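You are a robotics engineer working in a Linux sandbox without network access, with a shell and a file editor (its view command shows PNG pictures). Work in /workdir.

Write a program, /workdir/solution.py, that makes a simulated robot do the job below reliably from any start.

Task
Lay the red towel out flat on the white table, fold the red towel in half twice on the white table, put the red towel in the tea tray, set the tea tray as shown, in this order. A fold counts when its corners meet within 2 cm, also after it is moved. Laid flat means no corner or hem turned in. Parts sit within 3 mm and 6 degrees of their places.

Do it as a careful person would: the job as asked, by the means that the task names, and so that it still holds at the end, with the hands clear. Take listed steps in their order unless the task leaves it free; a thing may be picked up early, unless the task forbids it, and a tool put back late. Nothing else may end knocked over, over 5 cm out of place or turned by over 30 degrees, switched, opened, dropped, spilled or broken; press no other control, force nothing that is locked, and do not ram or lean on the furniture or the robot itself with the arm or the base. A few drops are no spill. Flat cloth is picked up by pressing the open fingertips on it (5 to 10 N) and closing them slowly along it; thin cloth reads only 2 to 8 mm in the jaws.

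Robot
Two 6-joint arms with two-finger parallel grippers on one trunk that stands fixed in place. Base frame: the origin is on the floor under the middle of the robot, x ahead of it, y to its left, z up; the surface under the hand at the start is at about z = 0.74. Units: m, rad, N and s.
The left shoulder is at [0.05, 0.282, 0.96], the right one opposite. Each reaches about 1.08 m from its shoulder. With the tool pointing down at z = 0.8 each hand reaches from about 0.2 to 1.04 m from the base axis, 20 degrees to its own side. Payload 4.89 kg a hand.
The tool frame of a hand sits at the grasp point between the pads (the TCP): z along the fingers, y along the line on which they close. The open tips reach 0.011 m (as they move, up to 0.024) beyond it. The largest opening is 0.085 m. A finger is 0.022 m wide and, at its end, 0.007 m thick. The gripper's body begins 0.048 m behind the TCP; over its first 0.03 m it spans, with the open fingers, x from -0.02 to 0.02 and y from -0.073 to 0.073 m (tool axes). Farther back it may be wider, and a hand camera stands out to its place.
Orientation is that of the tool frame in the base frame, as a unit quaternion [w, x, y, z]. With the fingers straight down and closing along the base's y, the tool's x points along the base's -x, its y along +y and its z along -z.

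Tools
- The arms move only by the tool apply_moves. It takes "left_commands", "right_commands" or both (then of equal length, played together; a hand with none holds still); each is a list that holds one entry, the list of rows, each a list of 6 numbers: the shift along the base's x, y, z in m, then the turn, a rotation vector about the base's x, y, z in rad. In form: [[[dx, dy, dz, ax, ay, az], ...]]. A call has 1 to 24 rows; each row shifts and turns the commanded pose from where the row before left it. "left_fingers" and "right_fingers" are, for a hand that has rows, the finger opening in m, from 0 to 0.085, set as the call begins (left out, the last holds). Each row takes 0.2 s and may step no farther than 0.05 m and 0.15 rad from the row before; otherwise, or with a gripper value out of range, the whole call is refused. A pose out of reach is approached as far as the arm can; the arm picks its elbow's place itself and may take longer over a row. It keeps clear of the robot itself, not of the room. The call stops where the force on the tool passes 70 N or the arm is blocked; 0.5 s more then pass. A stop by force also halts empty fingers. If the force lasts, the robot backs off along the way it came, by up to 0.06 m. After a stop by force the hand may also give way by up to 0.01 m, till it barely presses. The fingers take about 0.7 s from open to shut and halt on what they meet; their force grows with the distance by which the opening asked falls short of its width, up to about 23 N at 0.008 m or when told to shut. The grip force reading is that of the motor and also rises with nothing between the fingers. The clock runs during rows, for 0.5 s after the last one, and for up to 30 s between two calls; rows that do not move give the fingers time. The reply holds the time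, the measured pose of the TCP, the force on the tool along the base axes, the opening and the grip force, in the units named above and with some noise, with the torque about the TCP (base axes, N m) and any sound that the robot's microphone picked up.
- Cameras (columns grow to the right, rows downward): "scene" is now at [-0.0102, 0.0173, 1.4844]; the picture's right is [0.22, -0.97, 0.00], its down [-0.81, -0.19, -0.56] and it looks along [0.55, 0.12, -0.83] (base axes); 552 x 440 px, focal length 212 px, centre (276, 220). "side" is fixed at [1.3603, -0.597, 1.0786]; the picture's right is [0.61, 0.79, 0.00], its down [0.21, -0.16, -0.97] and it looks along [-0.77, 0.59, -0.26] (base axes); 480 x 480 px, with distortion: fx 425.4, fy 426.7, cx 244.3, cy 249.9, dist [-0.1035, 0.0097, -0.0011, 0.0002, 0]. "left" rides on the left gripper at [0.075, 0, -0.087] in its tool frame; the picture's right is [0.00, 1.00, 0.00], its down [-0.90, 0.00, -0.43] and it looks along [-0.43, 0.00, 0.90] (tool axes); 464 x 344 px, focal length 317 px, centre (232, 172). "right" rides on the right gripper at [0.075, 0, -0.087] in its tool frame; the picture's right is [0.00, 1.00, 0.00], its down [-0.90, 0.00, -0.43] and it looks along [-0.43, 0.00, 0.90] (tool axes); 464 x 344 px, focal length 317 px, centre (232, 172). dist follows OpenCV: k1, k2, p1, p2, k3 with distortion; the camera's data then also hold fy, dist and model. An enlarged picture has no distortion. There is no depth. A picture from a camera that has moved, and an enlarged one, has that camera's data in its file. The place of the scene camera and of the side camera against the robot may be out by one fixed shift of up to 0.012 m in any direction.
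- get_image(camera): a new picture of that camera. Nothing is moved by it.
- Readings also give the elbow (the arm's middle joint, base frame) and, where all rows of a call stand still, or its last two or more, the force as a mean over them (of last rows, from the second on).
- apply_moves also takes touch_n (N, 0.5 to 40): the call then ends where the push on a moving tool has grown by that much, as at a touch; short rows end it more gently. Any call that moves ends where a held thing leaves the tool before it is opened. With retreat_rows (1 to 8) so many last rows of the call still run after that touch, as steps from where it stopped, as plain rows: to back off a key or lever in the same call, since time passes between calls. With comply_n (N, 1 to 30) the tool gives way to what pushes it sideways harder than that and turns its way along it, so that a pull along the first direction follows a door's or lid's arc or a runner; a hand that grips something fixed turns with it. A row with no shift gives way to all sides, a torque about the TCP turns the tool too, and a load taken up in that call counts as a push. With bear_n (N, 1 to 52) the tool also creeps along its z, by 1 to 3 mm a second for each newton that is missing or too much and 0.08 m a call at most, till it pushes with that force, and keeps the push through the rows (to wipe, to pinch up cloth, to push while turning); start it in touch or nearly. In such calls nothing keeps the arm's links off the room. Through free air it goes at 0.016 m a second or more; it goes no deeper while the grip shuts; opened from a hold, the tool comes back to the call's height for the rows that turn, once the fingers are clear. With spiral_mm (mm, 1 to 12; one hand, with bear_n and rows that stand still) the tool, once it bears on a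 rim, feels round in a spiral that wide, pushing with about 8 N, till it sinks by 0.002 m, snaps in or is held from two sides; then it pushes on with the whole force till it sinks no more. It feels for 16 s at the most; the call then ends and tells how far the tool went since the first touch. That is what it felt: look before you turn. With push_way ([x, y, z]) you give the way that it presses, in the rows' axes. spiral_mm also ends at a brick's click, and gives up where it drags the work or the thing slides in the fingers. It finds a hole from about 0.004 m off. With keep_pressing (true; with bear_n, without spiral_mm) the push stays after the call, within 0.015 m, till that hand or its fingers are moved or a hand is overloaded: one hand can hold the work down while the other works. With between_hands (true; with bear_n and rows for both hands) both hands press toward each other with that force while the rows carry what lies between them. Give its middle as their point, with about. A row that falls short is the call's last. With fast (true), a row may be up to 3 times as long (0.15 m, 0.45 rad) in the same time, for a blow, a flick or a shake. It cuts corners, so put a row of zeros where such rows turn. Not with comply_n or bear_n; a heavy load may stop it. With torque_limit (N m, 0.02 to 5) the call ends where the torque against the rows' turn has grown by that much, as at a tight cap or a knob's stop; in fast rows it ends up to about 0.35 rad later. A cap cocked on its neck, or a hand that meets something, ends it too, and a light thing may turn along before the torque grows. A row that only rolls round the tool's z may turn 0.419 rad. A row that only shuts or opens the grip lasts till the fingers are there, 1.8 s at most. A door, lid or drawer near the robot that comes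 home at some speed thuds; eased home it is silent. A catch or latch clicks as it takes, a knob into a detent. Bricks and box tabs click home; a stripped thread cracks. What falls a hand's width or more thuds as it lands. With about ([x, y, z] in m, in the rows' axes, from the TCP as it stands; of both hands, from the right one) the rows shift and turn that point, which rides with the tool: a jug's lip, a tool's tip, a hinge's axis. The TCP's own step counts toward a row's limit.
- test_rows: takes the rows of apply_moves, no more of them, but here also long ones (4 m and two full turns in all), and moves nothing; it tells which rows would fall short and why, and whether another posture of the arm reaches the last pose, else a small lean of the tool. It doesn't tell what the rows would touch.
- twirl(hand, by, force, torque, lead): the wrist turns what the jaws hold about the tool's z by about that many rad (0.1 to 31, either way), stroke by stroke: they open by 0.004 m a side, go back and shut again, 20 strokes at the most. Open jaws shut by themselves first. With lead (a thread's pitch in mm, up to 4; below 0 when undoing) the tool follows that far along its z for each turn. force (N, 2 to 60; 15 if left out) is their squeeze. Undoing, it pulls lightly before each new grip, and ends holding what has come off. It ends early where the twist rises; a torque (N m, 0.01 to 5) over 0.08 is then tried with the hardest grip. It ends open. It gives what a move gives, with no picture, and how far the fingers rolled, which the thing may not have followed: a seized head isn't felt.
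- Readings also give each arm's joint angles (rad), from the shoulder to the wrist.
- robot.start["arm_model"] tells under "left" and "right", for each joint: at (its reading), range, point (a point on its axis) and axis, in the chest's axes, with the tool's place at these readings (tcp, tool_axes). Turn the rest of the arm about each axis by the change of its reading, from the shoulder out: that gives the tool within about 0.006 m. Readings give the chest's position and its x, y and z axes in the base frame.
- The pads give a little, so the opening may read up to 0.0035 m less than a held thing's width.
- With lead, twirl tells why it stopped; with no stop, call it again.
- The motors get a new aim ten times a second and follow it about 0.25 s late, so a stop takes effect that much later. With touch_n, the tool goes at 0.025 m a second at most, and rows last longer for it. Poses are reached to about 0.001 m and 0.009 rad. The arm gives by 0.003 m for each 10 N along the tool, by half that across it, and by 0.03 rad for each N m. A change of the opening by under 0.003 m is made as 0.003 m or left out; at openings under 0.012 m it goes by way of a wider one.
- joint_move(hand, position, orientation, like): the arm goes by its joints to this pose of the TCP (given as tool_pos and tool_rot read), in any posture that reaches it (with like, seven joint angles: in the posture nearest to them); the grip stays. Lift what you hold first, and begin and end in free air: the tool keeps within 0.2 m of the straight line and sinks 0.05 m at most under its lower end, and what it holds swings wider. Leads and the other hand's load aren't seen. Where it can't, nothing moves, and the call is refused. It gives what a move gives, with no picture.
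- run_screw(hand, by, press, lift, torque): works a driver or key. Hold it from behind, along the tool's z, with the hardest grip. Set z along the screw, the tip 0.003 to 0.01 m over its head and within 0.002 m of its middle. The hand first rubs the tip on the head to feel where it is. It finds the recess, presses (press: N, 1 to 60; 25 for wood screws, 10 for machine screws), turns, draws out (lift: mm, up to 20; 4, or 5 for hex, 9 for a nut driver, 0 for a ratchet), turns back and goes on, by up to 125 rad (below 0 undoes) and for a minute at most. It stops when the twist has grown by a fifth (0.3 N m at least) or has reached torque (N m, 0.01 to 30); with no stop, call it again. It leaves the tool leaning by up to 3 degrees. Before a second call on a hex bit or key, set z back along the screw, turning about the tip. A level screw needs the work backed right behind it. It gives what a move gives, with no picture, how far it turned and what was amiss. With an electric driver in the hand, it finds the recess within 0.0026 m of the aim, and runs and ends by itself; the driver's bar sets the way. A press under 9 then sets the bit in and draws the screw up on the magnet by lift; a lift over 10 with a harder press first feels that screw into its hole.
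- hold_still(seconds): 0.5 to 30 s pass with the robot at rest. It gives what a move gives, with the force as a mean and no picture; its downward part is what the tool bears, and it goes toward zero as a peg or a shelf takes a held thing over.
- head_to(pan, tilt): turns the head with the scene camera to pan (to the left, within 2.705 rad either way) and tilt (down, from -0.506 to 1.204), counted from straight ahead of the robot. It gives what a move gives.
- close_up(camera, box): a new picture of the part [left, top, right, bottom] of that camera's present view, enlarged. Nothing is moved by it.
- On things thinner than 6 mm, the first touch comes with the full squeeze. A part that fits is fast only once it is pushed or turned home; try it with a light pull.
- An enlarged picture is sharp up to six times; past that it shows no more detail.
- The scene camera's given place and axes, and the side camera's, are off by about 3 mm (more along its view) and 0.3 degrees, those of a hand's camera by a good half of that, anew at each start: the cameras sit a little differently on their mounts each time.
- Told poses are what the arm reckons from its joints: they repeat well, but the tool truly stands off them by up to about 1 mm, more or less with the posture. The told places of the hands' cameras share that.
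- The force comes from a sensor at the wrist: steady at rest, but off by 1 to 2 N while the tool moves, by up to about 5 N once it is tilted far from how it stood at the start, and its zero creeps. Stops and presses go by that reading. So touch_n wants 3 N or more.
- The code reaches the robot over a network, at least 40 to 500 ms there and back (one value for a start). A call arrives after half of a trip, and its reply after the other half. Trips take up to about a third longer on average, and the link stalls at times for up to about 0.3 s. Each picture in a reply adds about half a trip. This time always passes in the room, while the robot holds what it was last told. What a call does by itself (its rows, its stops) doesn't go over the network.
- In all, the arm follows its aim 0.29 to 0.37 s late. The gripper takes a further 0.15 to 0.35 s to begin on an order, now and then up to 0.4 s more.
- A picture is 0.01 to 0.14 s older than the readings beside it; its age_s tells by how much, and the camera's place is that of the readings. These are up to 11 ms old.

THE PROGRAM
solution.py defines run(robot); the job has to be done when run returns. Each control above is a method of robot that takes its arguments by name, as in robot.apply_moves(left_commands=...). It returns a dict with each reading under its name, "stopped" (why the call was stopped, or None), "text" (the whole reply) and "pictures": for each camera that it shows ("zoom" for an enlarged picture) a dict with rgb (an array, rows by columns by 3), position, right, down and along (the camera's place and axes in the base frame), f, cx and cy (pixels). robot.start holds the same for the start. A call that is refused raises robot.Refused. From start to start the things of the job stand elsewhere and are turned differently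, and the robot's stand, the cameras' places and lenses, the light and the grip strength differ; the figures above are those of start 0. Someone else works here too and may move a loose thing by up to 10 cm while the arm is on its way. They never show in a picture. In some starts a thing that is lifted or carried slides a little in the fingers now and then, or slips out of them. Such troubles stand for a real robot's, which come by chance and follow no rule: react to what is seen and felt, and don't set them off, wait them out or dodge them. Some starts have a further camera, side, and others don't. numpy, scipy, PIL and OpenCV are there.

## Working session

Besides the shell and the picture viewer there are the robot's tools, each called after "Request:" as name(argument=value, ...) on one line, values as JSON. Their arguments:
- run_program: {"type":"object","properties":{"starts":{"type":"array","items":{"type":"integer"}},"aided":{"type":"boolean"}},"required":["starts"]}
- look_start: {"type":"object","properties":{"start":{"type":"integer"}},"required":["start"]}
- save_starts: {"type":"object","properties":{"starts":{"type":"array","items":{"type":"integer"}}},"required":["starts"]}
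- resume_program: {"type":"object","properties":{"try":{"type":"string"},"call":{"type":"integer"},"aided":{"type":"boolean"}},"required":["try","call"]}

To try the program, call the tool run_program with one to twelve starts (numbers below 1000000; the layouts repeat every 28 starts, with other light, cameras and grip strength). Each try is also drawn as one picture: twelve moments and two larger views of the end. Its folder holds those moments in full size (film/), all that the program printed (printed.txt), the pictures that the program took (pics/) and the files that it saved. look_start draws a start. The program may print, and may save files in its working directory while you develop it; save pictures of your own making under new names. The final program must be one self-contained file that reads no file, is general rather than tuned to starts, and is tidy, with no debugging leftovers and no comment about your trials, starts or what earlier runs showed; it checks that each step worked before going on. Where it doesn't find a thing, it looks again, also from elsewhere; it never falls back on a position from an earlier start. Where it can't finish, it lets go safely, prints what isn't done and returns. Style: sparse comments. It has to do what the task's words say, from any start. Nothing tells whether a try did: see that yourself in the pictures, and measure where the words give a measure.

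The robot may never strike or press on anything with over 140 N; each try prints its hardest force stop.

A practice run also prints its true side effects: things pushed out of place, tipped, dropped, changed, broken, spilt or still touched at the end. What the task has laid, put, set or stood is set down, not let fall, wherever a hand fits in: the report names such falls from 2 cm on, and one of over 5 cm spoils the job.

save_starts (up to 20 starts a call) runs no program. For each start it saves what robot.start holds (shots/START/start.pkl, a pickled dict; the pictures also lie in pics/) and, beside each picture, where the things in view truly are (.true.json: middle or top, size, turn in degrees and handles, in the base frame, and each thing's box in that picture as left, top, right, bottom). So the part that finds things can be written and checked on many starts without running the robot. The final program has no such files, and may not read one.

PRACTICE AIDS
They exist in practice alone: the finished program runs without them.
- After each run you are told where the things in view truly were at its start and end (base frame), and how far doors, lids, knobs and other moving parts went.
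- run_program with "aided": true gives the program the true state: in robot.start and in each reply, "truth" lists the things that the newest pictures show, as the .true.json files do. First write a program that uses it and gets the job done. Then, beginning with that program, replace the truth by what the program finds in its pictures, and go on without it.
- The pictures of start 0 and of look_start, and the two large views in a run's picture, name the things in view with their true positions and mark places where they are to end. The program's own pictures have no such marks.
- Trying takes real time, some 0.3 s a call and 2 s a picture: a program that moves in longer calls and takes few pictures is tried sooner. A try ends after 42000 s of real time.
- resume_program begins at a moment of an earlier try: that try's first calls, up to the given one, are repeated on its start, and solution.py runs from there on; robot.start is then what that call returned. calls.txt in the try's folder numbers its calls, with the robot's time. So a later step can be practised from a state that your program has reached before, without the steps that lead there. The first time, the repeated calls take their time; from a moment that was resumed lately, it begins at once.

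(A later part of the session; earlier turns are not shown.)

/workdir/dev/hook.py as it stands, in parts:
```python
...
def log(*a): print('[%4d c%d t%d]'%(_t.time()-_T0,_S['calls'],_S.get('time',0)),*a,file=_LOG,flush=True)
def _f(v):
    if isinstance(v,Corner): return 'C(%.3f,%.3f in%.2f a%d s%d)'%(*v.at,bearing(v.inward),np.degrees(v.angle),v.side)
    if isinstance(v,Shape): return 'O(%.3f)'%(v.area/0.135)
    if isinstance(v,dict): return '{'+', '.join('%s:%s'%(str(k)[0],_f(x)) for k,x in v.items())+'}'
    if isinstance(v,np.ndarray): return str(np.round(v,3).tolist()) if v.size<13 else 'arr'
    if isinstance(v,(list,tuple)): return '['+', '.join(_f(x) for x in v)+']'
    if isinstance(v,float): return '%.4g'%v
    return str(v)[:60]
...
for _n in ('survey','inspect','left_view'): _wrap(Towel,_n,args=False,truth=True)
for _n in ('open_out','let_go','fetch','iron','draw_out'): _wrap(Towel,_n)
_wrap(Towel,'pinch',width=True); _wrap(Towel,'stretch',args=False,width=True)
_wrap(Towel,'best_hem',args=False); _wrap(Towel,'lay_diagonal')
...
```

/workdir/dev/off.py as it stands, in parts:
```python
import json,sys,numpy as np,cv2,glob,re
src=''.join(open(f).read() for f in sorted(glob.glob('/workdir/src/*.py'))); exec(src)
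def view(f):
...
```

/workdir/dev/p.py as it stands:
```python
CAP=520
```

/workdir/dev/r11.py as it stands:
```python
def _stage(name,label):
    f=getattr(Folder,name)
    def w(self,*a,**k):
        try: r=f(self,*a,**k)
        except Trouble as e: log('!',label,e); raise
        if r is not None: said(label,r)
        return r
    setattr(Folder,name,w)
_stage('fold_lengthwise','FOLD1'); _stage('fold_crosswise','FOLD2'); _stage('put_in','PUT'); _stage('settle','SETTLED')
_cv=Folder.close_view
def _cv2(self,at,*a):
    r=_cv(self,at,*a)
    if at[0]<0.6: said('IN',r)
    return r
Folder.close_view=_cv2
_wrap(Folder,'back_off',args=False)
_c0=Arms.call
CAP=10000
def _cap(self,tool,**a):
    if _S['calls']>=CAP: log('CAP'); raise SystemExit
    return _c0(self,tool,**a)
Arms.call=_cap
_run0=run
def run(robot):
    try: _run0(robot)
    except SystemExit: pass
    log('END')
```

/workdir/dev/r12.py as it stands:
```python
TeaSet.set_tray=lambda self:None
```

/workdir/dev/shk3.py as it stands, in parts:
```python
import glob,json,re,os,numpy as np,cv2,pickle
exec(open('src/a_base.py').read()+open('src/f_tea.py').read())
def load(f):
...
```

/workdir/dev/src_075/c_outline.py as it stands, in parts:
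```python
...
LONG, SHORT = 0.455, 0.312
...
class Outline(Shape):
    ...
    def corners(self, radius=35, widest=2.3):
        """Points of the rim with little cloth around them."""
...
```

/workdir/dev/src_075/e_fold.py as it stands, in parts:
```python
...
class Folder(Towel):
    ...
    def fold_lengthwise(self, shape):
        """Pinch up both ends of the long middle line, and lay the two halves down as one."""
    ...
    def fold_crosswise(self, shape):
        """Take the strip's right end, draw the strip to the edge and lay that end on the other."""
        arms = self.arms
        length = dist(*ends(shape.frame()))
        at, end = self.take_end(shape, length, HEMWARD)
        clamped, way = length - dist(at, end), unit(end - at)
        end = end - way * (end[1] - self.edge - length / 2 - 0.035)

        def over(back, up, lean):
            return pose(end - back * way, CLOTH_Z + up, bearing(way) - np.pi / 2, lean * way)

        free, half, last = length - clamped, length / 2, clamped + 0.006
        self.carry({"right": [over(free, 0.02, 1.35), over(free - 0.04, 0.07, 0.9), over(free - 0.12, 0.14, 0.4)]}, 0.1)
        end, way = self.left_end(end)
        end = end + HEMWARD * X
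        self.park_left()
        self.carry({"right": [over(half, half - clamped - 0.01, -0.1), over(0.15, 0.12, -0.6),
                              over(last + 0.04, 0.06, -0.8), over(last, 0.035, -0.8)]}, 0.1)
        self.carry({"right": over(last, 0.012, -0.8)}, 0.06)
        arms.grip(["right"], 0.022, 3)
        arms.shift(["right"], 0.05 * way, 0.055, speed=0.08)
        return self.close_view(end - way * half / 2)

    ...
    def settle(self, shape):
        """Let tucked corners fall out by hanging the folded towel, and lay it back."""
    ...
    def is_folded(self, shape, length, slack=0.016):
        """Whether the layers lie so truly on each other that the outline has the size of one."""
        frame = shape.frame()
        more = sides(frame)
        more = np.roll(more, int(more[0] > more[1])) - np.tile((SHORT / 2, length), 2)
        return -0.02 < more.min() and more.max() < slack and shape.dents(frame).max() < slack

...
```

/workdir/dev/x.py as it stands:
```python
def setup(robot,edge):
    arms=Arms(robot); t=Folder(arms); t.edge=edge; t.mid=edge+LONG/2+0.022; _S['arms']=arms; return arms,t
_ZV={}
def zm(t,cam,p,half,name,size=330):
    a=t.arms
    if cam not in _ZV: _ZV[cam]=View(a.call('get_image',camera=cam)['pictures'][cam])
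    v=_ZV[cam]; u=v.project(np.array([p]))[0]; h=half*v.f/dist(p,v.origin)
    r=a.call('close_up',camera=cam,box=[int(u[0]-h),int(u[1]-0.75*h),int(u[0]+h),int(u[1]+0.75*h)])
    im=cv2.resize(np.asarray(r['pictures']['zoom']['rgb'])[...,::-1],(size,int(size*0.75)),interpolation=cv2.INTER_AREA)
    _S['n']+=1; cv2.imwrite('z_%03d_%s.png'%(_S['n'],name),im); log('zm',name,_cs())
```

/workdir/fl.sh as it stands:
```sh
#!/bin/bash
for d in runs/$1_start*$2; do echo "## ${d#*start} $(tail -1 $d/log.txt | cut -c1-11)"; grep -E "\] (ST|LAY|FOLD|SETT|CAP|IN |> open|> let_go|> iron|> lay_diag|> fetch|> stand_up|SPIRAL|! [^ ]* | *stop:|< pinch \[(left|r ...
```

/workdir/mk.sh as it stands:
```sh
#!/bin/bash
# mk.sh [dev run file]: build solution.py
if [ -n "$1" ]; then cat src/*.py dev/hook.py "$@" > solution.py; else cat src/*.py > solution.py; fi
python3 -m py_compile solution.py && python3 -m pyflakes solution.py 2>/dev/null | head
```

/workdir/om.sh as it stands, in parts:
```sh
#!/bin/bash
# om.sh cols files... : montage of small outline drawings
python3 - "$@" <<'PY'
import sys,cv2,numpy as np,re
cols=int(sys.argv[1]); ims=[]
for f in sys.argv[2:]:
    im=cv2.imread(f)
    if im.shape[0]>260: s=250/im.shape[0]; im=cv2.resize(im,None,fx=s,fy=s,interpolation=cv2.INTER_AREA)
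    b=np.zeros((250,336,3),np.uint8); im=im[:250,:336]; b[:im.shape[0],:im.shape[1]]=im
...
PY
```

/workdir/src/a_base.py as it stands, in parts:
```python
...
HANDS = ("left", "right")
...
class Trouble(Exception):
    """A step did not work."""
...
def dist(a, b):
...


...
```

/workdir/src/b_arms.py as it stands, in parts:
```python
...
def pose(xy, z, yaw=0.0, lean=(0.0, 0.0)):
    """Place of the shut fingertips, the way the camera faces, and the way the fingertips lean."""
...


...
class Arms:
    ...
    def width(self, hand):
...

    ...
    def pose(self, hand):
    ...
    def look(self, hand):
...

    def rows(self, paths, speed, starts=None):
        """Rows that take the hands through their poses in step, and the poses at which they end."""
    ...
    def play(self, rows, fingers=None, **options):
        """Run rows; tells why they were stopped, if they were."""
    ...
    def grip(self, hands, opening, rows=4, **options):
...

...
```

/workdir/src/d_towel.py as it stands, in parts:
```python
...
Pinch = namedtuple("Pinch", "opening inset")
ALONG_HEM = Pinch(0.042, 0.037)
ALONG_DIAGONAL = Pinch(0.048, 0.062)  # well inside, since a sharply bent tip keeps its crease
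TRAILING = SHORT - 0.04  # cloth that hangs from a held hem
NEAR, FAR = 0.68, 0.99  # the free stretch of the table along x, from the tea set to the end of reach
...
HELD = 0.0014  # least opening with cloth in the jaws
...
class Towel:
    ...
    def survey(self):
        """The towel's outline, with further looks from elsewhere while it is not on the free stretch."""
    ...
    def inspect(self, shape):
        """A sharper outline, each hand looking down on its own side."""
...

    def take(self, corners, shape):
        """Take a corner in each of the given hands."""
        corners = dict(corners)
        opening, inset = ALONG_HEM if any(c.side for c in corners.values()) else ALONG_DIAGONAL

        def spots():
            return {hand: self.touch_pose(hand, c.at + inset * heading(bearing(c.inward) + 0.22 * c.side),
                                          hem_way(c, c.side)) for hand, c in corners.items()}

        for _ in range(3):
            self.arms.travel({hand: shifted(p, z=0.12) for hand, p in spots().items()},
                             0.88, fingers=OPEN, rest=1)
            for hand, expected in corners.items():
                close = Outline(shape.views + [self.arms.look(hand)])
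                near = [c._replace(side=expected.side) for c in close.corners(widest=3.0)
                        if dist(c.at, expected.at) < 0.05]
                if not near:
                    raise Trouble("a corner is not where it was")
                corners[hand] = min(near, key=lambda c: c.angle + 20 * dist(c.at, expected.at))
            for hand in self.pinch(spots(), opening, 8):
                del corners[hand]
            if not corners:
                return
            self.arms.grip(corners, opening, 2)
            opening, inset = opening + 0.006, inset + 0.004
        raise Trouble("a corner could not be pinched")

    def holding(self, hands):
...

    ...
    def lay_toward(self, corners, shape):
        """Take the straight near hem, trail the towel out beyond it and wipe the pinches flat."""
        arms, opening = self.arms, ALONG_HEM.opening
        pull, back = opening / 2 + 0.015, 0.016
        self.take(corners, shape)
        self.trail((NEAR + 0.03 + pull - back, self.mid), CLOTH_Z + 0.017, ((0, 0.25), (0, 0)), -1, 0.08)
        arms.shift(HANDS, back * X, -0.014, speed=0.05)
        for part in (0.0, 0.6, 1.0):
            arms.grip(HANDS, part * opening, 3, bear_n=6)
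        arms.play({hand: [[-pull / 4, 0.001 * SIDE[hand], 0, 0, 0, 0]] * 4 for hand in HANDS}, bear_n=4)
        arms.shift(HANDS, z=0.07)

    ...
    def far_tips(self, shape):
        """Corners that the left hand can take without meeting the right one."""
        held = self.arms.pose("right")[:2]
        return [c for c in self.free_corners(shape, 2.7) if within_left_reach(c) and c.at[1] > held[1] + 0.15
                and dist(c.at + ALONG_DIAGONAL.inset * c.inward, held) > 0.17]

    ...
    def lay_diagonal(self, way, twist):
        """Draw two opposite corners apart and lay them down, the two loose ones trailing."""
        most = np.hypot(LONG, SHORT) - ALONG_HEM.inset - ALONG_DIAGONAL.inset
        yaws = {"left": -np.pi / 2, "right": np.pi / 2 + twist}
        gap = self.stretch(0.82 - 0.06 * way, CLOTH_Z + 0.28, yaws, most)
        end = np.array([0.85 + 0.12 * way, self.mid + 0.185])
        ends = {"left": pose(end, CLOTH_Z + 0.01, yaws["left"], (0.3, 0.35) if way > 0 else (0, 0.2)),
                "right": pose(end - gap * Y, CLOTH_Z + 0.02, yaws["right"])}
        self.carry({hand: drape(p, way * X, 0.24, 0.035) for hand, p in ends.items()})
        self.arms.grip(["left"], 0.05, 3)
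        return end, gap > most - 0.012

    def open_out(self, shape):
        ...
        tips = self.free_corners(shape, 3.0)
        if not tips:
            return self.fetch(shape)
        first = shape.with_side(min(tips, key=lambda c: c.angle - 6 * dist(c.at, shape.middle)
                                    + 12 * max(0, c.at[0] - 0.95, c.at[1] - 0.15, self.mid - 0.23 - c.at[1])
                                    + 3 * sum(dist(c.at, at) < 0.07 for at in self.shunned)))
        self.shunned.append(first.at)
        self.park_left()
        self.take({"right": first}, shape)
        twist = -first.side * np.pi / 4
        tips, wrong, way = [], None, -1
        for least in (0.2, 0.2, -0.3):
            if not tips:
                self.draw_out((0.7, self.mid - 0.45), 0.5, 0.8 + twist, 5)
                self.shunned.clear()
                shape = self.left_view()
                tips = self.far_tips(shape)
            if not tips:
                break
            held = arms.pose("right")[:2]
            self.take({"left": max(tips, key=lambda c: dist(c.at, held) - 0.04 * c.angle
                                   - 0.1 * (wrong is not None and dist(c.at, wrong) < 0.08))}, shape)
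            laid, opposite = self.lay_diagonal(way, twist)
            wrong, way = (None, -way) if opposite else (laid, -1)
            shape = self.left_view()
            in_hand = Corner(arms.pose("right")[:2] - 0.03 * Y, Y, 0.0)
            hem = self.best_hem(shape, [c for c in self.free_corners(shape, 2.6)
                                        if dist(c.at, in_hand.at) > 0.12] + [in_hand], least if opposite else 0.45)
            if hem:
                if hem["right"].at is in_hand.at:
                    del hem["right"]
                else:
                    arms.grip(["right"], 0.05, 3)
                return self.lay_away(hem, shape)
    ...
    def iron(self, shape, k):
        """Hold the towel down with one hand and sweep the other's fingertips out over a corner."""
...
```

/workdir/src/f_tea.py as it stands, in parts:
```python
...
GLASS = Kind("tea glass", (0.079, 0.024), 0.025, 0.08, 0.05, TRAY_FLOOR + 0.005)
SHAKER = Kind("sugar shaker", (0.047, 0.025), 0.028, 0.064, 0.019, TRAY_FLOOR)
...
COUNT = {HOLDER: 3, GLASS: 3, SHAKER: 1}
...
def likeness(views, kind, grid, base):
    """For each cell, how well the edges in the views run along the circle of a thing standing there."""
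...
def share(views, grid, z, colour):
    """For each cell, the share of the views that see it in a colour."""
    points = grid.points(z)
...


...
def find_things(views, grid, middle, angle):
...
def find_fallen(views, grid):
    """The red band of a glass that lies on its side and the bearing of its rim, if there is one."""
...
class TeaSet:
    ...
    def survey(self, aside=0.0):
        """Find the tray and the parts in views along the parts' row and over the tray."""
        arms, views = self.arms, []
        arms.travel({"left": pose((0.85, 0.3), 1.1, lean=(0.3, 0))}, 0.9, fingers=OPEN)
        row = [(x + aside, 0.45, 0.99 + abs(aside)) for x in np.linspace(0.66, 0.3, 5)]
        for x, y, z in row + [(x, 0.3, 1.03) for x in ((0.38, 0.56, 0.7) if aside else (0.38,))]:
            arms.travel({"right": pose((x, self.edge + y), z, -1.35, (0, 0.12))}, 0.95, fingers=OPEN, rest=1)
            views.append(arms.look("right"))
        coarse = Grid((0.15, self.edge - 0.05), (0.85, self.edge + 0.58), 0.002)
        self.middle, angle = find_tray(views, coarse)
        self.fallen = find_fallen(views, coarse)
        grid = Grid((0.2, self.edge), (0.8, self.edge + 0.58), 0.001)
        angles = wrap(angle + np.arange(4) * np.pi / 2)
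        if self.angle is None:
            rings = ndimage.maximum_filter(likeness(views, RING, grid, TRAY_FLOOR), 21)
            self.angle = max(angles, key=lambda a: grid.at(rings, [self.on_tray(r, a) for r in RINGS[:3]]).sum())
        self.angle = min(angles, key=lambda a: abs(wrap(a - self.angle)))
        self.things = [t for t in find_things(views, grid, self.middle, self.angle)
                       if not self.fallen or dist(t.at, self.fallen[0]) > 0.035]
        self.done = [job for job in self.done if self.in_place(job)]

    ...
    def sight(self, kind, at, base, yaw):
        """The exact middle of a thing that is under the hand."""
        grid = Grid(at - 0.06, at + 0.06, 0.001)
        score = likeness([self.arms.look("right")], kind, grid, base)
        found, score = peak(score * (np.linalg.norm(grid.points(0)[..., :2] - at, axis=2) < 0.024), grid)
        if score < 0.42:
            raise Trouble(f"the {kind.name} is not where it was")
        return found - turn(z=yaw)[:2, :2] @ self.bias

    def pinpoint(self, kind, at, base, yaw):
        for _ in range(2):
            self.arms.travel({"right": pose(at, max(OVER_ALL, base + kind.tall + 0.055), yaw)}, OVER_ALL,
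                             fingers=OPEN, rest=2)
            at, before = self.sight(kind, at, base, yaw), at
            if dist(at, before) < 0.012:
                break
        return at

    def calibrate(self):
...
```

View /workdir/v/m1.png

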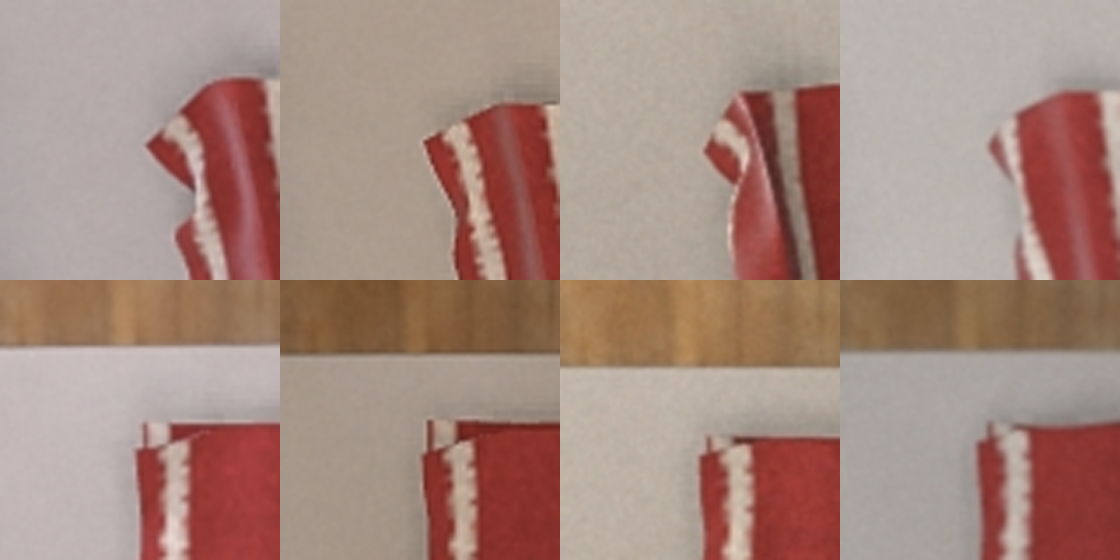

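```bash
cd /workdir && cp -r src dev/src_078 && cat > dev/sub.py <<'E'
def sub(f,a,b):
    f='/workdir/src/'+f; s=open(f).read(); assert s.count(a)==1,(f,a,s.count(a)); open(f,'w').write(s.replace(a,b))
E
python3 - <<'E'
exec(open('/workdir/dev/sub.py').read())
f='d_towel.py'
sub(f,'''ALONG_HEM = Pinch(0.042, 0.037)
ALONG_DIAGONAL = Pinch(0.048, 0.062)  # well inside, since a sharply bent tip keeps its crease
''','''SHALLOW = Pinch(0.042, 0.037)
DEEP = Pinch(0.048, 0.062)  # for opening out, since a sharply bent tip keeps its crease
''')
s=open('/workdir/src/'+f).read()
sub(f,'''    def take(self, corners, shape):''','''    def take(self, corners, shape, pinch=SHALLOW):''')
sub(f,'''        opening, inset = ALONG_HEM if any(c.side for c in corners.values()) else ALONG_DIAGONAL
''','''        opening, inset = pinch
''')
sub(f,"self.arms, ALONG_HEM.opening","self.arms, SHALLOW.opening")
sub(f,"- ALONG_HEM.inset - ALONG_DIAGONAL.inset","- 2 * DEEP.inset")
sub(f,"ALONG_DIAGONAL.inset * c.inward","DEEP.inset * c.inward")
sub(f,'''self.take({"right": first}, shape)''','''self.take({"right": first}, shape, DEEP)''')
sub(f,'''dist(c.at, wrong) < 0.08))}, shape)''','''dist(c.at, wrong) < 0.08))}, shape, DEEP)''')
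sub(f,'''[:2] - 0.03 * Y, Y, 0.0)''','''[:2] - 0.045 * Y, Y, 0.0)''')
f='e_fold.py'
sub(f,"clamped + 0.006","clamped + 0.009")
sub(f,'''        for _ in range(2):
            if not self.is_folded(shape, LONG / 2, 0.05):
                break
            shape = self.settle(shape)
            if self.is_folded(shape, LONG / 2):
                return shape
        raise Trouble("the corners of the second fold do not meet")
''','''        for _ in range(2):
            if not self.is_folded(shape, LONG / 2) and self.is_folded(shape, LONG / 2, 0.05):
                shape = self.settle(shape)
        if not self.is_folded(shape, LONG / 2):
            raise Trouble("the corners of the second fold do not meet")
        return shape
''')
f='f_tea.py'
sub(f,'''        score = likeness([self.arms.look("right")], kind, grid, base)
''','''        views = [self.arms.look("right")]
        score = likeness(views, kind, grid, base)
        if kind is SHAKER:
            # Its body, seen past the lid, makes a second circle.
            score -= 3 * cv2.blur(share(views, grid, base + kind.circle[0], teal), (33, 33))
''')
sub(f,'''        self.fallen = find_fallen(views, coarse)
''','')
sub(f,'''        self.things = [t for t in find_things(views, grid, self.middle, self.angle)
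                       if not self.fallen or dist(t.at, self.fallen[0]) > 0.035]
''','''        fallen = find_fallen(views, coarse)
        self.things = [t for t in find_things(views, grid, self.middle, self.angle)
                       if not fallen or dist(t.at, fallen[0]) > 0.035]
        self.fallen = fallen if sum(t.kind == GLASS for t in self.things) < COUNT[GLASS] else None
''')
E
sed -i "s/_wrap(Towel,'pinch'/_wrap(Towel,'pinch'/; s/for _n in ('open_out','let_go','fetch'/for _n in ('open_out','fetch'/" dev/hook.py
cat >> dev/hook.py <<'E'
_lg=Towel.let_go
def _lg2(self):
    if any(HELD<self.arms.width(h)<0.016 for h in HANDS): log('> let_go')
    return _lg(self)
Towel.let_go=_lg2
E
echo "CAP=84" > dev/p.py; ./mk.sh dev/r11.py dev/p.py; timeout 300 python3 dev/mock.py "run(Mock((0.70,0.98,-0.25,0.165)))" 2>&1 | tail -3 | cut -c1-200
```

```text
[  15 c84 t130] CAP
[  15 c84 t130] END
```

Request:
run_program(starts=[150,152,154,157], aided=true)

```text
start 150: the program ran to its end; ended at 211 s after 84 calls; force stops 0; side effects: tt towel is still touched; picture: runs/079_start150/film.png
truly, at the start (base frame, m): red towel middle [0.93, -0.049, 0.768], its own corners [[0.955, -0.044, 0.741], [1.036, -0.049, 0.741], [0.87, -0.022, 0.755], [0.772, -0.105, 0.743]], 17% lying open; white table top [0.87, 0.085, 0.74], turned 0.0 degrees; tea tray top [0.395, -0.138, 0.744], turned 0.0 degrees; glass holder middle [0.25, 0.094, 0.755], turned -97.0 degrees; gold-rimmed tea glass middle [0.286, 0.193, 0.78], turned 6.0 degrees; glass holder middle [0.571, 0.199, 0.755], turned 175.0 degrees; gold-rimmed tea glass middle [0.368, 0.174, 0.78], turned -4.0 degrees; glass holder middle [0.414, 0.103, 0.755], turned 84.0 degrees; gold-rimmed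 tea glass middle [0.449, 0.189, 0.78], turned -167.0 degrees; sugar shaker middle [0.511, 0.105, 0.772], turned 17.0 degrees; tea tray leaflet middle [0.44, 0.344, 0.873], turned 0.0 degrees; upholstery button middle [0.52, 0.5, 0.806], turned 90.0 degrees; fixings tray middle [0.66, 0.57, 0.82], turned 90.0 degrees; upholstery button middle [0.52, 0.59, 0.806], turned 90.0 degrees; button press lever middle [0.375, 0.582, 1.125], turned to -0.0 degrees (shut 0.0, open 80.0); upholstery button middle [0.52, 0.635, 0.806], turned 90.0 degrees
truly, at the end (base frame, m): red towel middle [0.965, 0.018, 0.746], its own corners [[0.958, -0.211, 0.745], [0.838, -0.057, 0.756], [0.918, 0.263, 0.741], [0.973, 0.18, 0.743]], 44% lying open; white table top [0.87, 0.085, 0.74], turned 0.0 degrees; tea tray top [0.395, -0.138, 0.744], turned 0.0 degrees; glass holder middle [0.25, 0.094, 0.755], turned -97.0 degrees; gold-rimmed tea glass middle [0.286, 0.193, 0.78], turned 6.0 degrees; glass holder middle [0.571, 0.199, 0.755], turned 175.0 degrees; gold-rimmed tea glass middle [0.368, 0.174, 0.78], turned -4.0 degrees; glass holder middle [0.414, 0.103, 0.755], turned 84.0 degrees; gold-rimmed tea glass middle [0.449, 0.189, 0.78], turned -167.0 degrees; sugar shaker middle [0.511, 0.105, 0.772], turned 17.0 degrees; folded purple t-shirt middle [1.341, -0.073, 0.769], turned 1.0 degrees; purple t-shirt middle [1.346, -0.089, 0.79], its own corners (two of the hem, then the upper outer ends) [[1.304, 0.07, 0.788], [1.396, 0.068, 0.789], [1.447, -0.036, 0.789], [1.246, -0.031, 0.789]], the middle of its top edge [1.35, 0.094, 0.781], 29% lying open; folded purple t-shirt middle [1.348, -0.055, 0.749], turned -1.0 degrees
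truly, parts that move: button press lever turns from 0 (shut) to 80 (open) degrees: -0 at the start, -0 to -0 on the way, -0 at the end

start 152: the program ran to its end; ended at 222 s after 84 calls; force stops 0; side effects: none; picture: runs/079_start152/film.png
truly, at the start (base frame, m): red towel middle [0.93, -0.099, 0.768], its own corners [[0.955, -0.094, 0.741], [1.036, -0.099, 0.741], [0.87, -0.072, 0.755], [0.772, -0.155, 0.743]], 17% lying open; white table top [0.87, 0.035, 0.74], turned 0.0 degrees; tea tray top [0.395, -0.188, 0.744], turned 0.0 degrees; glass holder middle [0.242, 0.051, 0.755], turned 78.0 degrees; gold-rimmed tea glass middle [0.261, 0.148, 0.78], turned -17.0 degrees; glass holder middle [0.343, 0.086, 0.755], turned -70.0 degrees; gold-rimmed tea glass middle [0.367, 0.158, 0.78], turned -1.0 degrees; glass holder middle [0.442, 0.068, 0.755], turned 8.0 degrees; gold-rimmed tea glass middle [0.454, 0.14, 0.78], turned 0.0 degrees; sugar shaker middle [0.544, 0.121, 0.772], turned 66.0 degrees; tea tray leaflet middle [0.44, 0.298, 0.873], turned -1.0 degrees; tea tray middle [0.395, -0.145, 0.752], turned 0.0 degrees; upholstery button middle [0.52, 0.45, 0.806], turned 90.0 degrees; hex nut middle [0.64, 0.493, 0.809], turned 90.0 degrees; upholstery button middle [0.52, 0.495, 0.806], turned 90.0 degrees; button press lever middle [0.375, 0.532, 1.125], turned to -0.0 degrees (shut 0.0, open 80.0)
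truly, at the end (base frame, m): red towel middle [0.889, -0.036, 0.743], its own corners [[0.984, 0.171, 0.75], [0.761, 0.178, 0.741], [0.735, -0.245, 0.741], [0.965, -0.268, 0.742]], 78% lying open; white table top [0.87, 0.035, 0.74], turned 0.0 degrees; tea tray top [0.395, -0.188, 0.744], turned 0.0 degrees; glass holder middle [0.242, 0.051, 0.755], turned 78.0 degrees; gold-rimmed tea glass middle [0.261, 0.148, 0.78], turned -17.0 degrees; glass holder middle [0.343, 0.086, 0.755], turned -70.0 degrees; gold-rimmed tea glass middle [0.367, 0.158, 0.78], turned -1.0 degrees; glass holder middle [0.442, 0.068, 0.755], turned 8.0 degrees; gold-rimmed tea glass middle [0.454, 0.14, 0.78], turned 0.0 degrees; sugar shaker middle [0.544, 0.121, 0.772], turned 66.0 degrees; tea tray leaflet middle [0.44, 0.298, 0.873], turned -1.0 degrees; button press lever middle [0.375, 0.532, 1.125], turned to -0.0 degrees (shut 0.0, open 80.0); upholstery button middle [0.52, 0.45, 0.806], turned 90.0 degrees; hex nut middle [0.64, 0.493, 0.809], turned 90.0 degrees; upholstery button middle [0.52, 0.495, 0.806], turned 90.0 degrees; fixings tray middle [0.66, 0.52, 0.82], turned 90.0 degrees
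truly, parts that move: button press lever turns from 0 (shut) to 80 (open) degrees: -0 at the start, -0 to -0 on the way, -0 at the end
Trying again: there is no room for the hand at a corner

start 154: the program ran to its end; ended at 203 s after 84 calls; force stops 0; side effects: tt towel is still touched; picture: runs/079_start154/film.png
truly, at the start (base frame, m): red towel middle [0.93, -0.049, 0.768], its own corners [[0.955, -0.044, 0.741], [1.036, -0.049, 0.741], [0.87, -0.022, 0.755], [0.772, -0.105, 0.743]], 17% lying open; white table top [0.87, 0.085, 0.74], turned 0.0 degrees; tea tray top [0.395, -0.138, 0.744], turned 0.0 degrees; glass holder middle [0.264, 0.096, 0.755], turned 17.0 degrees; gold-rimmed tea glass middle [0.468, 0.099, 0.78], turned 77.0 degrees; glass holder middle [0.34, 0.101, 0.755], turned -13.0 degrees; gold-rimmed tea glass middle [0.351, 0.189, 0.78], turned 18.0 degrees; glass holder middle [0.538, 0.182, 0.755], turned -140.0 degrees; gold-rimmed tea glass middle [0.44, 0.192, 0.78], turned 0.0 degrees; sugar shaker middle [0.272, 0.189, 0.772], turned 78.0 degrees; tea tray leaflet middle [0.44, 0.344, 0.873], turned 0.0 degrees; upholstery button middle [0.52, 0.5, 0.806], turned 90.0 degrees; tea tray middle [0.395, -0.095, 0.752], turned 0.0 degrees; upholstery button middle [0.52, 0.545, 0.806], turned 90.0 degrees; fixings tray middle [0.66, 0.57, 0.82], turned 90.0 degrees; button press lever middle [0.375, 0.582, 1.125], turned to -0.0 degrees (shut 0.0, open 80.0)
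truly, at the end (base frame, m): red towel middle [0.964, -0.029, 0.749], its own corners [[0.969, -0.266, 0.741], [0.85, -0.18, 0.763], [1.01, 0.215, 0.747], [0.966, 0.157, 0.751]], 36% lying open; white table top [0.87, 0.085, 0.74], turned 0.0 degrees; tea tray top [0.395, -0.138, 0.744], turned 0.0 degrees; glass holder middle [0.264, 0.096, 0.755], turned 17.0 degrees; gold-rimmed tea glass middle [0.468, 0.099, 0.78], turned 77.0 degrees; glass holder middle [0.34, 0.101, 0.755], turned -13.0 degrees; gold-rimmed tea glass middle [0.351, 0.189, 0.78], turned 18.0 degrees; glass holder middle [0.538, 0.182, 0.755], turned -140.0 degrees; gold-rimmed tea glass middle [0.44, 0.192, 0.78], turned 0.0 degrees; sugar shaker middle [0.272, 0.189, 0.772], turned 78.0 degrees; folded purple t-shirt middle [1.341, -0.073, 0.769], turned 1.0 degrees; folded purple t-shirt middle [1.348, -0.055, 0.749], turned -1.0 degrees; purple t-shirt middle [1.346, -0.089, 0.79], its own corners (two of the hem, then the upper outer ends) [[1.304, 0.069, 0.788], [1.396, 0.067, 0.789], [1.447, -0.036, 0.789], [1.246, -0.032, 0.789]], the middle of its top edge [1.35, 0.094, 0.781], 29% lying open
truly, parts that move: button press lever turns from 0 (shut) to 80 (open) degrees: -0 at the start, -0 to -0 on the way, -0 at the end; button press ram slides from 0 (shut) to 42 (open) mm: 0 at the start, 0 to 0 on the way, 0 at the end

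start 157: the program ran to its end; ended at 227 s after 84 calls; force stops 0; side effects: tt towel is still touched; picture: runs/079_start157/film.png
truly, at the start (base frame, m): red towel middle [0.93, -0.099, 0.768], its own corners [[0.955, -0.094, 0.741], [1.036, -0.099, 0.741], [0.87, -0.072, 0.755], [0.772, -0.155, 0.743]], 17% lying open; white table top [0.87, 0.035, 0.74], turned 0.0 degrees; tea tray top [0.395, -0.188, 0.744], turned 0.0 degrees; glass holder middle [0.256, 0.053, 0.755], turned -4.0 degrees; gold-rimmed tea glass middle [0.28, 0.132, 0.78], turned -14.0 degrees; glass holder middle [0.343, 0.052, 0.755], turned -3.0 degrees; gold-rimmed tea glass middle [0.395, 0.134, 0.78], turned -36.0 degrees; glass holder middle [0.503, 0.129, 0.755], turned -72.0 degrees; gold-rimmed tea glass middle [0.591, 0.137, 0.78], turned 113.0 degrees; sugar shaker middle [0.468, 0.046, 0.772], turned -7.0 degrees; tea tray leaflet middle [0.436, 0.303, 0.873], turned -1.0 degrees; upholstery button middle [0.52, 0.45, 0.806], turned 90.0 degrees; button press ram middle [0.36, 0.5, 0.896], slid to 0.0 (shut 0.0, open 0.042); button press lever middle [0.375, 0.532, 1.125], turned to -0.0 degrees (shut 0.0, open 80.0); upholstery button middle [0.52, 0.495, 0.806], turned 90.0 degrees; tea tray middle [0.395, -0.145, 0.752], turned 0.0 degrees
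truly, at the end (base frame, m): red towel middle [0.841, 0.077, 1.09], its own corners [[0.789, 0.082, 1.207], [0.792, 0.076, 1.223], [0.822, 0.065, 0.872], [0.896, 0.107, 0.864]], 9% lying open; white table top [0.87, 0.035, 0.74], turned 0.0 degrees; tea tray top [0.395, -0.188, 0.744], turned 0.0 degrees; glass holder middle [0.256, 0.053, 0.755], turned -4.0 degrees; gold-rimmed tea glass middle [0.28, 0.132, 0.78], turned -14.0 degrees; glass holder middle [0.343, 0.052, 0.755], turned -3.0 degrees; gold-rimmed tea glass middle [0.395, 0.134, 0.78], turned -36.0 degrees; glass holder middle [0.503, 0.129, 0.755], turned -72.0 degrees; gold-rimmed tea glass middle [0.591, 0.137, 0.78], turned 113.0 degrees; sugar shaker middle [0.468, 0.046, 0.772], turned -7.0 degrees; tea tray leaflet middle [0.436, 0.303, 0.873], turned -1.0 degrees; button press lever middle [0.375, 0.532, 1.125], turned to -0.0 degrees (shut 0.0, open 80.0); upholstery button middle [0.52, 0.45, 0.806], turned 90.0 degrees; upholstery button middle [0.52, 0.495, 0.806], turned 90.0 degrees; button press ram middle [0.36, 0.5, 0.896], slid to 0.0 (shut 0.0, open 0.042); fixings tray middle [0.66, 0.52, 0.82], turned 90.0 degrees
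truly, parts that move: button press ram slides from 0 (shut) to 42 (open) mm: 0 at the start, 0 to 0 on the way, 0 at the end; button press lever turns from 0 (shut) to 80 (open) degrees: -0 at the start, -0 to -0 on the way, -0 at the end
```

```bash
cd /workdir; ./fl.sh 079 | cut -c1-420; grep -h stretch runs/079*/log.txt | cut -d']' -f2 | cut -c1-20 | paste -s
```

```text
## 150 [ 827 c84 t
c4 > open_out|pr|c20 > open_out|pr|pl|c37 > lay_diagonal -1 0.7854|c43 over|pl|c57 over|pr|pl|c79 far|c84 CAP|
## 152 [ 706 c84 t
c4 > open_out|pr|pl|c20 > lay_diagonal -1 -0.7854|c26 far|pl|c40 over|c45 over|c60 over| [270,429,257,454] [5,2,16,17] in [2,1,0,8] z [1,2,6,1] d [220,440,221,435] b
c78 > iron 3|c84 CAP|
## 154 [ 794 c84 t
c4 > open_out|pr|c20 > open_out|pr|p|pl|c44 > lay_diagonal -1 0.7854|c50 over|pl|c64 over|c79 over|c84 CAP|
## 157 [ 813 c84 t
c4 > open_out|p|pr|pl|c27 > lay_diagonal -1 -0.7854|c33 over|pl|c47 over|c62 over|c77 > open_out|pr|c84 CAP|
 < stretch 0.3827 w 	 < stretch 0.3993 w 	 < stretch 0.3704 w 	 < stretch 0.3598 w 	 < stretch 0.4041 w 	 < stretch 0.3731 w 	 < stretch 0.3905 w 	 < stretch 0.3505 w 	 < stretch 0.3757 w 	 < stretch 0.4246 w 	 < stretch 0.3524 w 	 < stretch 0.3871 w 	 < stretch 0.4224 w 	 < stretch 0.3697 w 
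```

```bash
cd /workdir && python3 - <<'E'
exec(open('/workdir/dev/sub.py').read())
f='d_towel.py'
sub(f,'''self.take({"right": first}, shape, DEEP)''','''self.take({"right": first}, shape)''')
sub(f,"- 2 * DEEP.inset","- SHALLOW.inset - DEEP.inset")
sub(f,'''[:2] - 0.045 * Y, Y, 0.0)''','''[:2] - 0.03 * Y, Y, 0.0)''')
sub(f,"# for opening out, since a sharply bent tip keeps its crease","# since a sharply bent tip keeps its crease")
E
diff dev/src_078/d_towel.py src/d_towel.py; ./om.sh 5 runs/079_start150/o_00[3-9]*.png runs/079_start150/o_01[0-2]*.png runs/078_start150/o_00[3-9]*.png runs/078_start150/o_01[0-2]*.png
```

```text
6,7c6,7
< ALONG_HEM = Pinch(0.042, 0.037)
< ALONG_DIAGONAL = Pinch(0.048, 0.062)  # well inside, since a sharply bent tip keeps its crease
---
> SHALLOW = Pinch(0.042, 0.037)
> DEEP = Pinch(0.048, 0.062)  # since a sharply bent tip keeps its crease
114c114
<     def take(self, corners, shape):
---
>     def take(self, corners, shape, pinch=SHALLOW):
117c117
<         opening, inset = ALONG_HEM if any(c.side for c in corners.values()) else ALONG_DIAGONAL
---
>         opening, inset = pinch
179c179
<         arms, opening = self.arms, ALONG_HEM.opening
---
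>         arms, opening = self.arms, SHALLOW.opening
219c219
<                 and dist(c.at + ALONG_DIAGONAL.inset * c.inward, held) > 0.17]
---
>                 and dist(c.at + DEEP.inset * c.inward, held) > 0.17]
230c230
<         most = np.hypot(LONG, SHORT) - ALONG_HEM.inset - ALONG_DIAGONAL.inset
---
>         most = np.hypot(LONG, SHORT) - SHALLOW.inset - DEEP.inset
264c264
<                                    - 0.1 * (wrong is not None and dist(c.at, wrong) < 0.08))}, shape)
---
>                                    - 0.1 * (wrong is not None and dist(c.at, wrong) < 0.08))}, shape, DEEP)
```

View /workdir/v/m1.png

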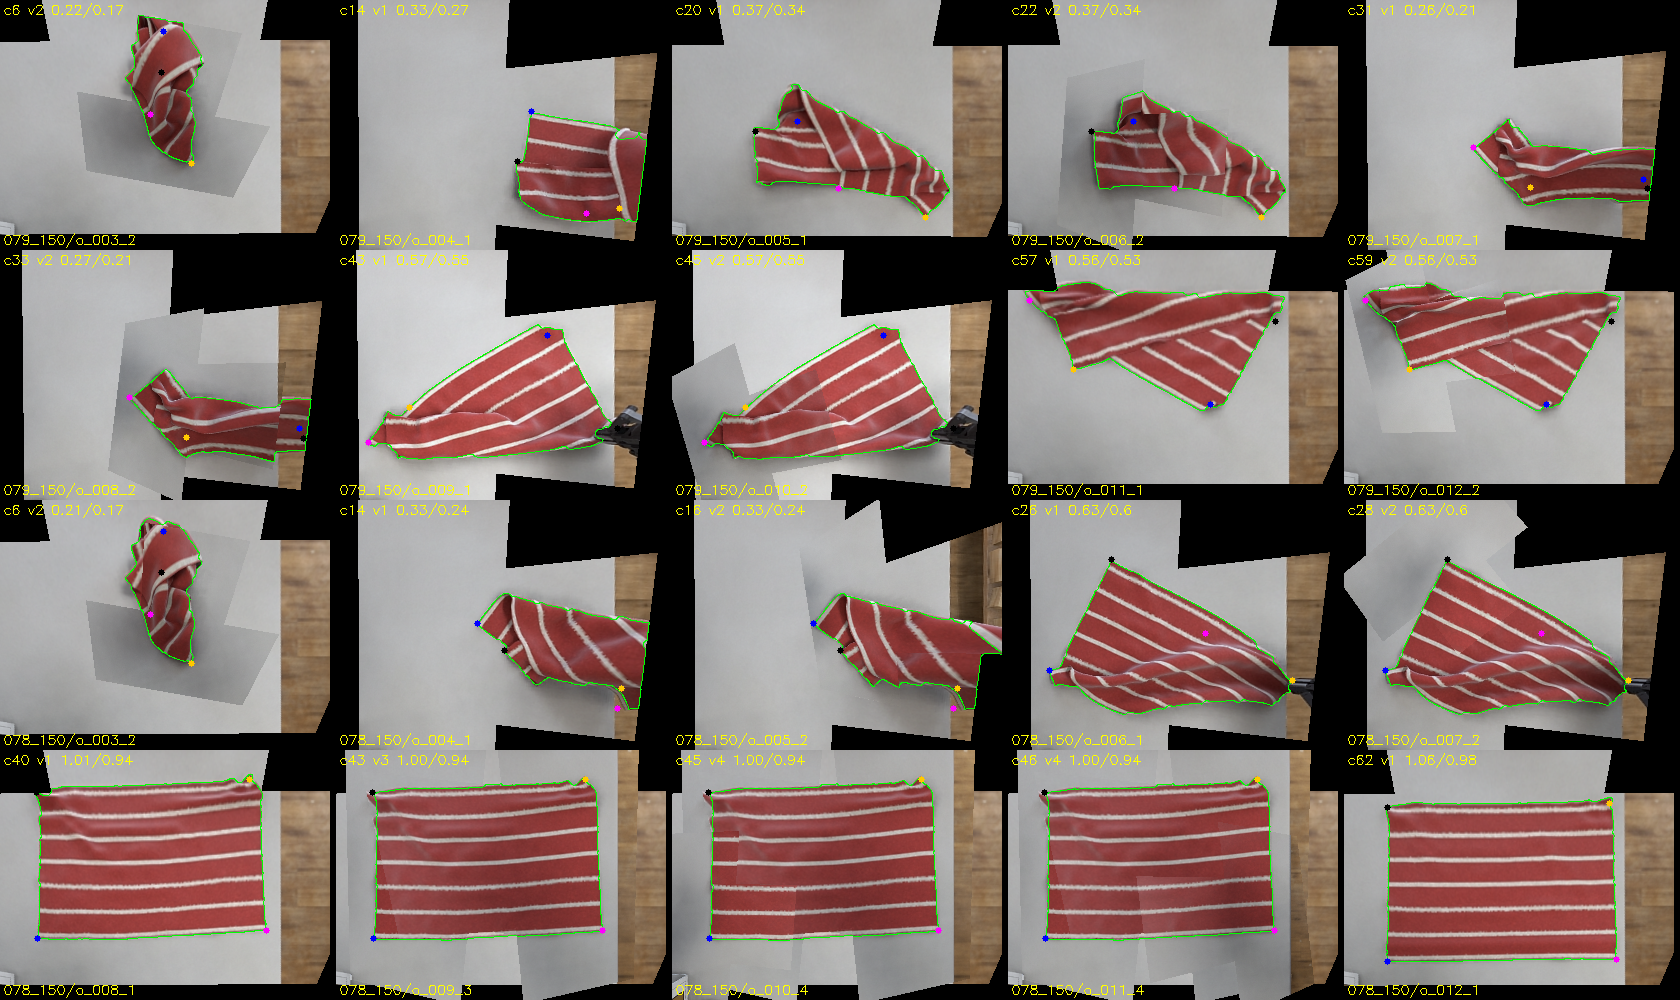

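```bash
cd /workdir && grep -E " ST " runs/078_start150/log.txt | cut -c1-140; cat > dev/p.py <<'E'
def run(robot):
    arms,t=setup(robot,-0.281)
    shape=t.inspect(t.survey())
    for n in range(2):
        t.iron(shape,1)
        shape=t.inspect(t.survey())
    t.fold_lengthwise(shape)
E
./mk.sh dev/r11.py dev/x.py dev/p.py
```

```text
[ 408 c43 t102] ST [302, 438, 301, 452] [2, 11, 2, 4] in [1, 3, 0, 1] z [1, 12, 7, 1] d [304, 425, 293, 457] G
[ 563 c65 t149] ST [312, 447, 311, 458] [2, 6, 1, 2] in [1, 1, 0, 1] z [1, 13, 1, 1] d [312, 442, 309, 458] FLAT
```

Request:
resume_program(try="078_start150", call=60, aided=true)

```text
start 150: the program crashed; ended at 206 s after 31 calls; force stops 0; side effects: tt towel is still touched; picture: runs/080_start150/film.png
truly, at the start (base frame, m): red towel middle [0.93, -0.049, 0.768], its own corners [[0.955, -0.044, 0.741], [1.036, -0.049, 0.741], [0.87, -0.022, 0.755], [0.772, -0.105, 0.743]], 17% lying open; white table top [0.87, 0.085, 0.74], turned 0.0 degrees; tea tray top [0.395, -0.138, 0.744], turned 0.0 degrees; glass holder middle [0.25, 0.094, 0.755], turned -97.0 degrees; gold-rimmed tea glass middle [0.286, 0.193, 0.78], turned 6.0 degrees; glass holder middle [0.571, 0.199, 0.755], turned 175.0 degrees; gold-rimmed tea glass middle [0.368, 0.174, 0.78], turned -4.0 degrees; glass holder middle [0.414, 0.103, 0.755], turned 84.0 degrees; gold-rimmed tea glass middle [0.449, 0.189, 0.78], turned -167.0 degrees; sugar shaker middle [0.511, 0.105, 0.772], turned 17.0 degrees; tea tray leaflet middle [0.44, 0.344, 0.873], turned 0.0 degrees; upholstery button middle [0.52, 0.5, 0.806], turned 90.0 degrees; fixings tray middle [0.66, 0.57, 0.82], turned 90.0 degrees; upholstery button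 middle [0.52, 0.59, 0.806], turned 90.0 degrees; button press lever middle [0.375, 0.582, 1.125], turned to -0.0 degrees (shut 0.0, open 80.0); upholstery button middle [0.52, 0.635, 0.806], turned 90.0 degrees
truly, at the end (base frame, m): red towel middle [0.881, -0.072, 0.745], its own corners [[1.016, 0.153, 0.741], [0.731, 0.15, 0.741], [0.764, -0.307, 0.734], [1.036, -0.291, 0.746]], 87% lying open; white table top [0.87, 0.085, 0.74], turned 0.0 degrees; tea tray top [0.395, -0.138, 0.744], turned 0.0 degrees; glass holder middle [0.25, 0.094, 0.755], turned -97.0 degrees; gold-rimmed tea glass middle [0.286, 0.193, 0.78], turned 6.0 degrees; glass holder middle [0.571, 0.199, 0.755], turned 175.0 degrees; gold-rimmed tea glass middle [0.368, 0.174, 0.78], turned -4.0 degrees; glass holder middle [0.414, 0.103, 0.755], turned 84.0 degrees; gold-rimmed tea glass middle [0.449, 0.189, 0.78], turned -167.0 degrees; sugar shaker middle [0.511, 0.105, 0.772], turned 17.0 degrees
truly, parts that move: button press lever turns from 0 (shut) to 80 (open) degrees: -0 at the start, -0 to -0 on the way, -0 at the end
Traceback (most recent call last):
  File "solution.py", line 1614, in run
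    t.fold_lengthwise(shape)
    ~~~~~~~~~~~~~~~~~^^^^^^^
  File "solution.py", line 1574, in w
    try: r=f(self,*a,**k)
           ~^^^^^^^^^^^^^
  File "solution.py", line 814, in fold_lengthwise
    raise Trouble("the crease could not be pinched")
<run_path>.Trouble: the crease could not be pinched
```

```bash
cd /workdir; ./fl.sh 080
```

```text
## 150 [ 578 c31 t
 [311,448,311,457] [1,6,1,2] in [1,1,0,0] z [1,13,1,1] d [312,442,309,458] FLAT
c5 > iron 1| [312,454,308,455] [2,5,1,2] in [1,2,0,0] z [-4,14,1,1] d [313,448,308,456] FLAT
c15 > iron 1| [291,431,306,454] [3,6,6,3] in [0,1,0,1] z [-9,4,1,1] d [307,430,313,450] G
pr|c31 ! FOLD1 the crease could not be pinched|
```

```bash
cd /workdir && cat > dev/r17.py <<'E'
import os as _os, re as _re
_m=_re.search(r'start(\d+)',_os.getcwd())
DROPS={}
_carry=Towel.carry
def _carry2(self,paths,speed=0.15,**o):
    _S['k']=_S.get('k',0)+1
    k,hand,part=DROPS.get(int(_m[1]) if _m else -1,(0,0,0))
    if _S['k']==k:
        a=self.arms; rows,_=a.rows({h:np.atleast_2d(p) for h,p in paths.items()},speed)
        hand=hand if hand in rows else list(rows)[0]
        a.play({h:r[:max(1,int(part*len(r)))] for h,r in rows.items()})
        log('> let_go DROP',k,hand,_f(a.pose(hand)[:3])); a.grip([hand],0.03,3); a.grip([hand],0.0,3)
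        self.holding(paths); raise Trouble('dropped')
    return _carry(self,paths,speed,**o)
Towel.carry=_carry2
log('cwd',_os.getcwd())
E
cat > dev/p.py <<'E'
CAP=420
DROPS.update({160:(1,'right',1),161:(4,'right',0.3),162:(6,'left',1),163:(10,'right',0.3),164:(11,'left',0.8),165:(14,'right',0.3),166:(16,'right',1),167:(17,'right',0.9)})
E
./mk.sh dev/r11.py dev/r12.py dev/r17.py dev/p.py; timeout 100 python3 dev/mock.py "CAP=40;run(Mock((0.70,0.98,-0.25,0.165)))" 2>&1 | tail -2 | cut -c1-200; grep -rn "getcwd\|chdir" dev/r*.py | grep -v r17 | head -3; (sleep 45; head -2 runs/081*/log.txt > /tmp/early.txt 2>&1) &
```

```text
[  65 c420 t698] END
```

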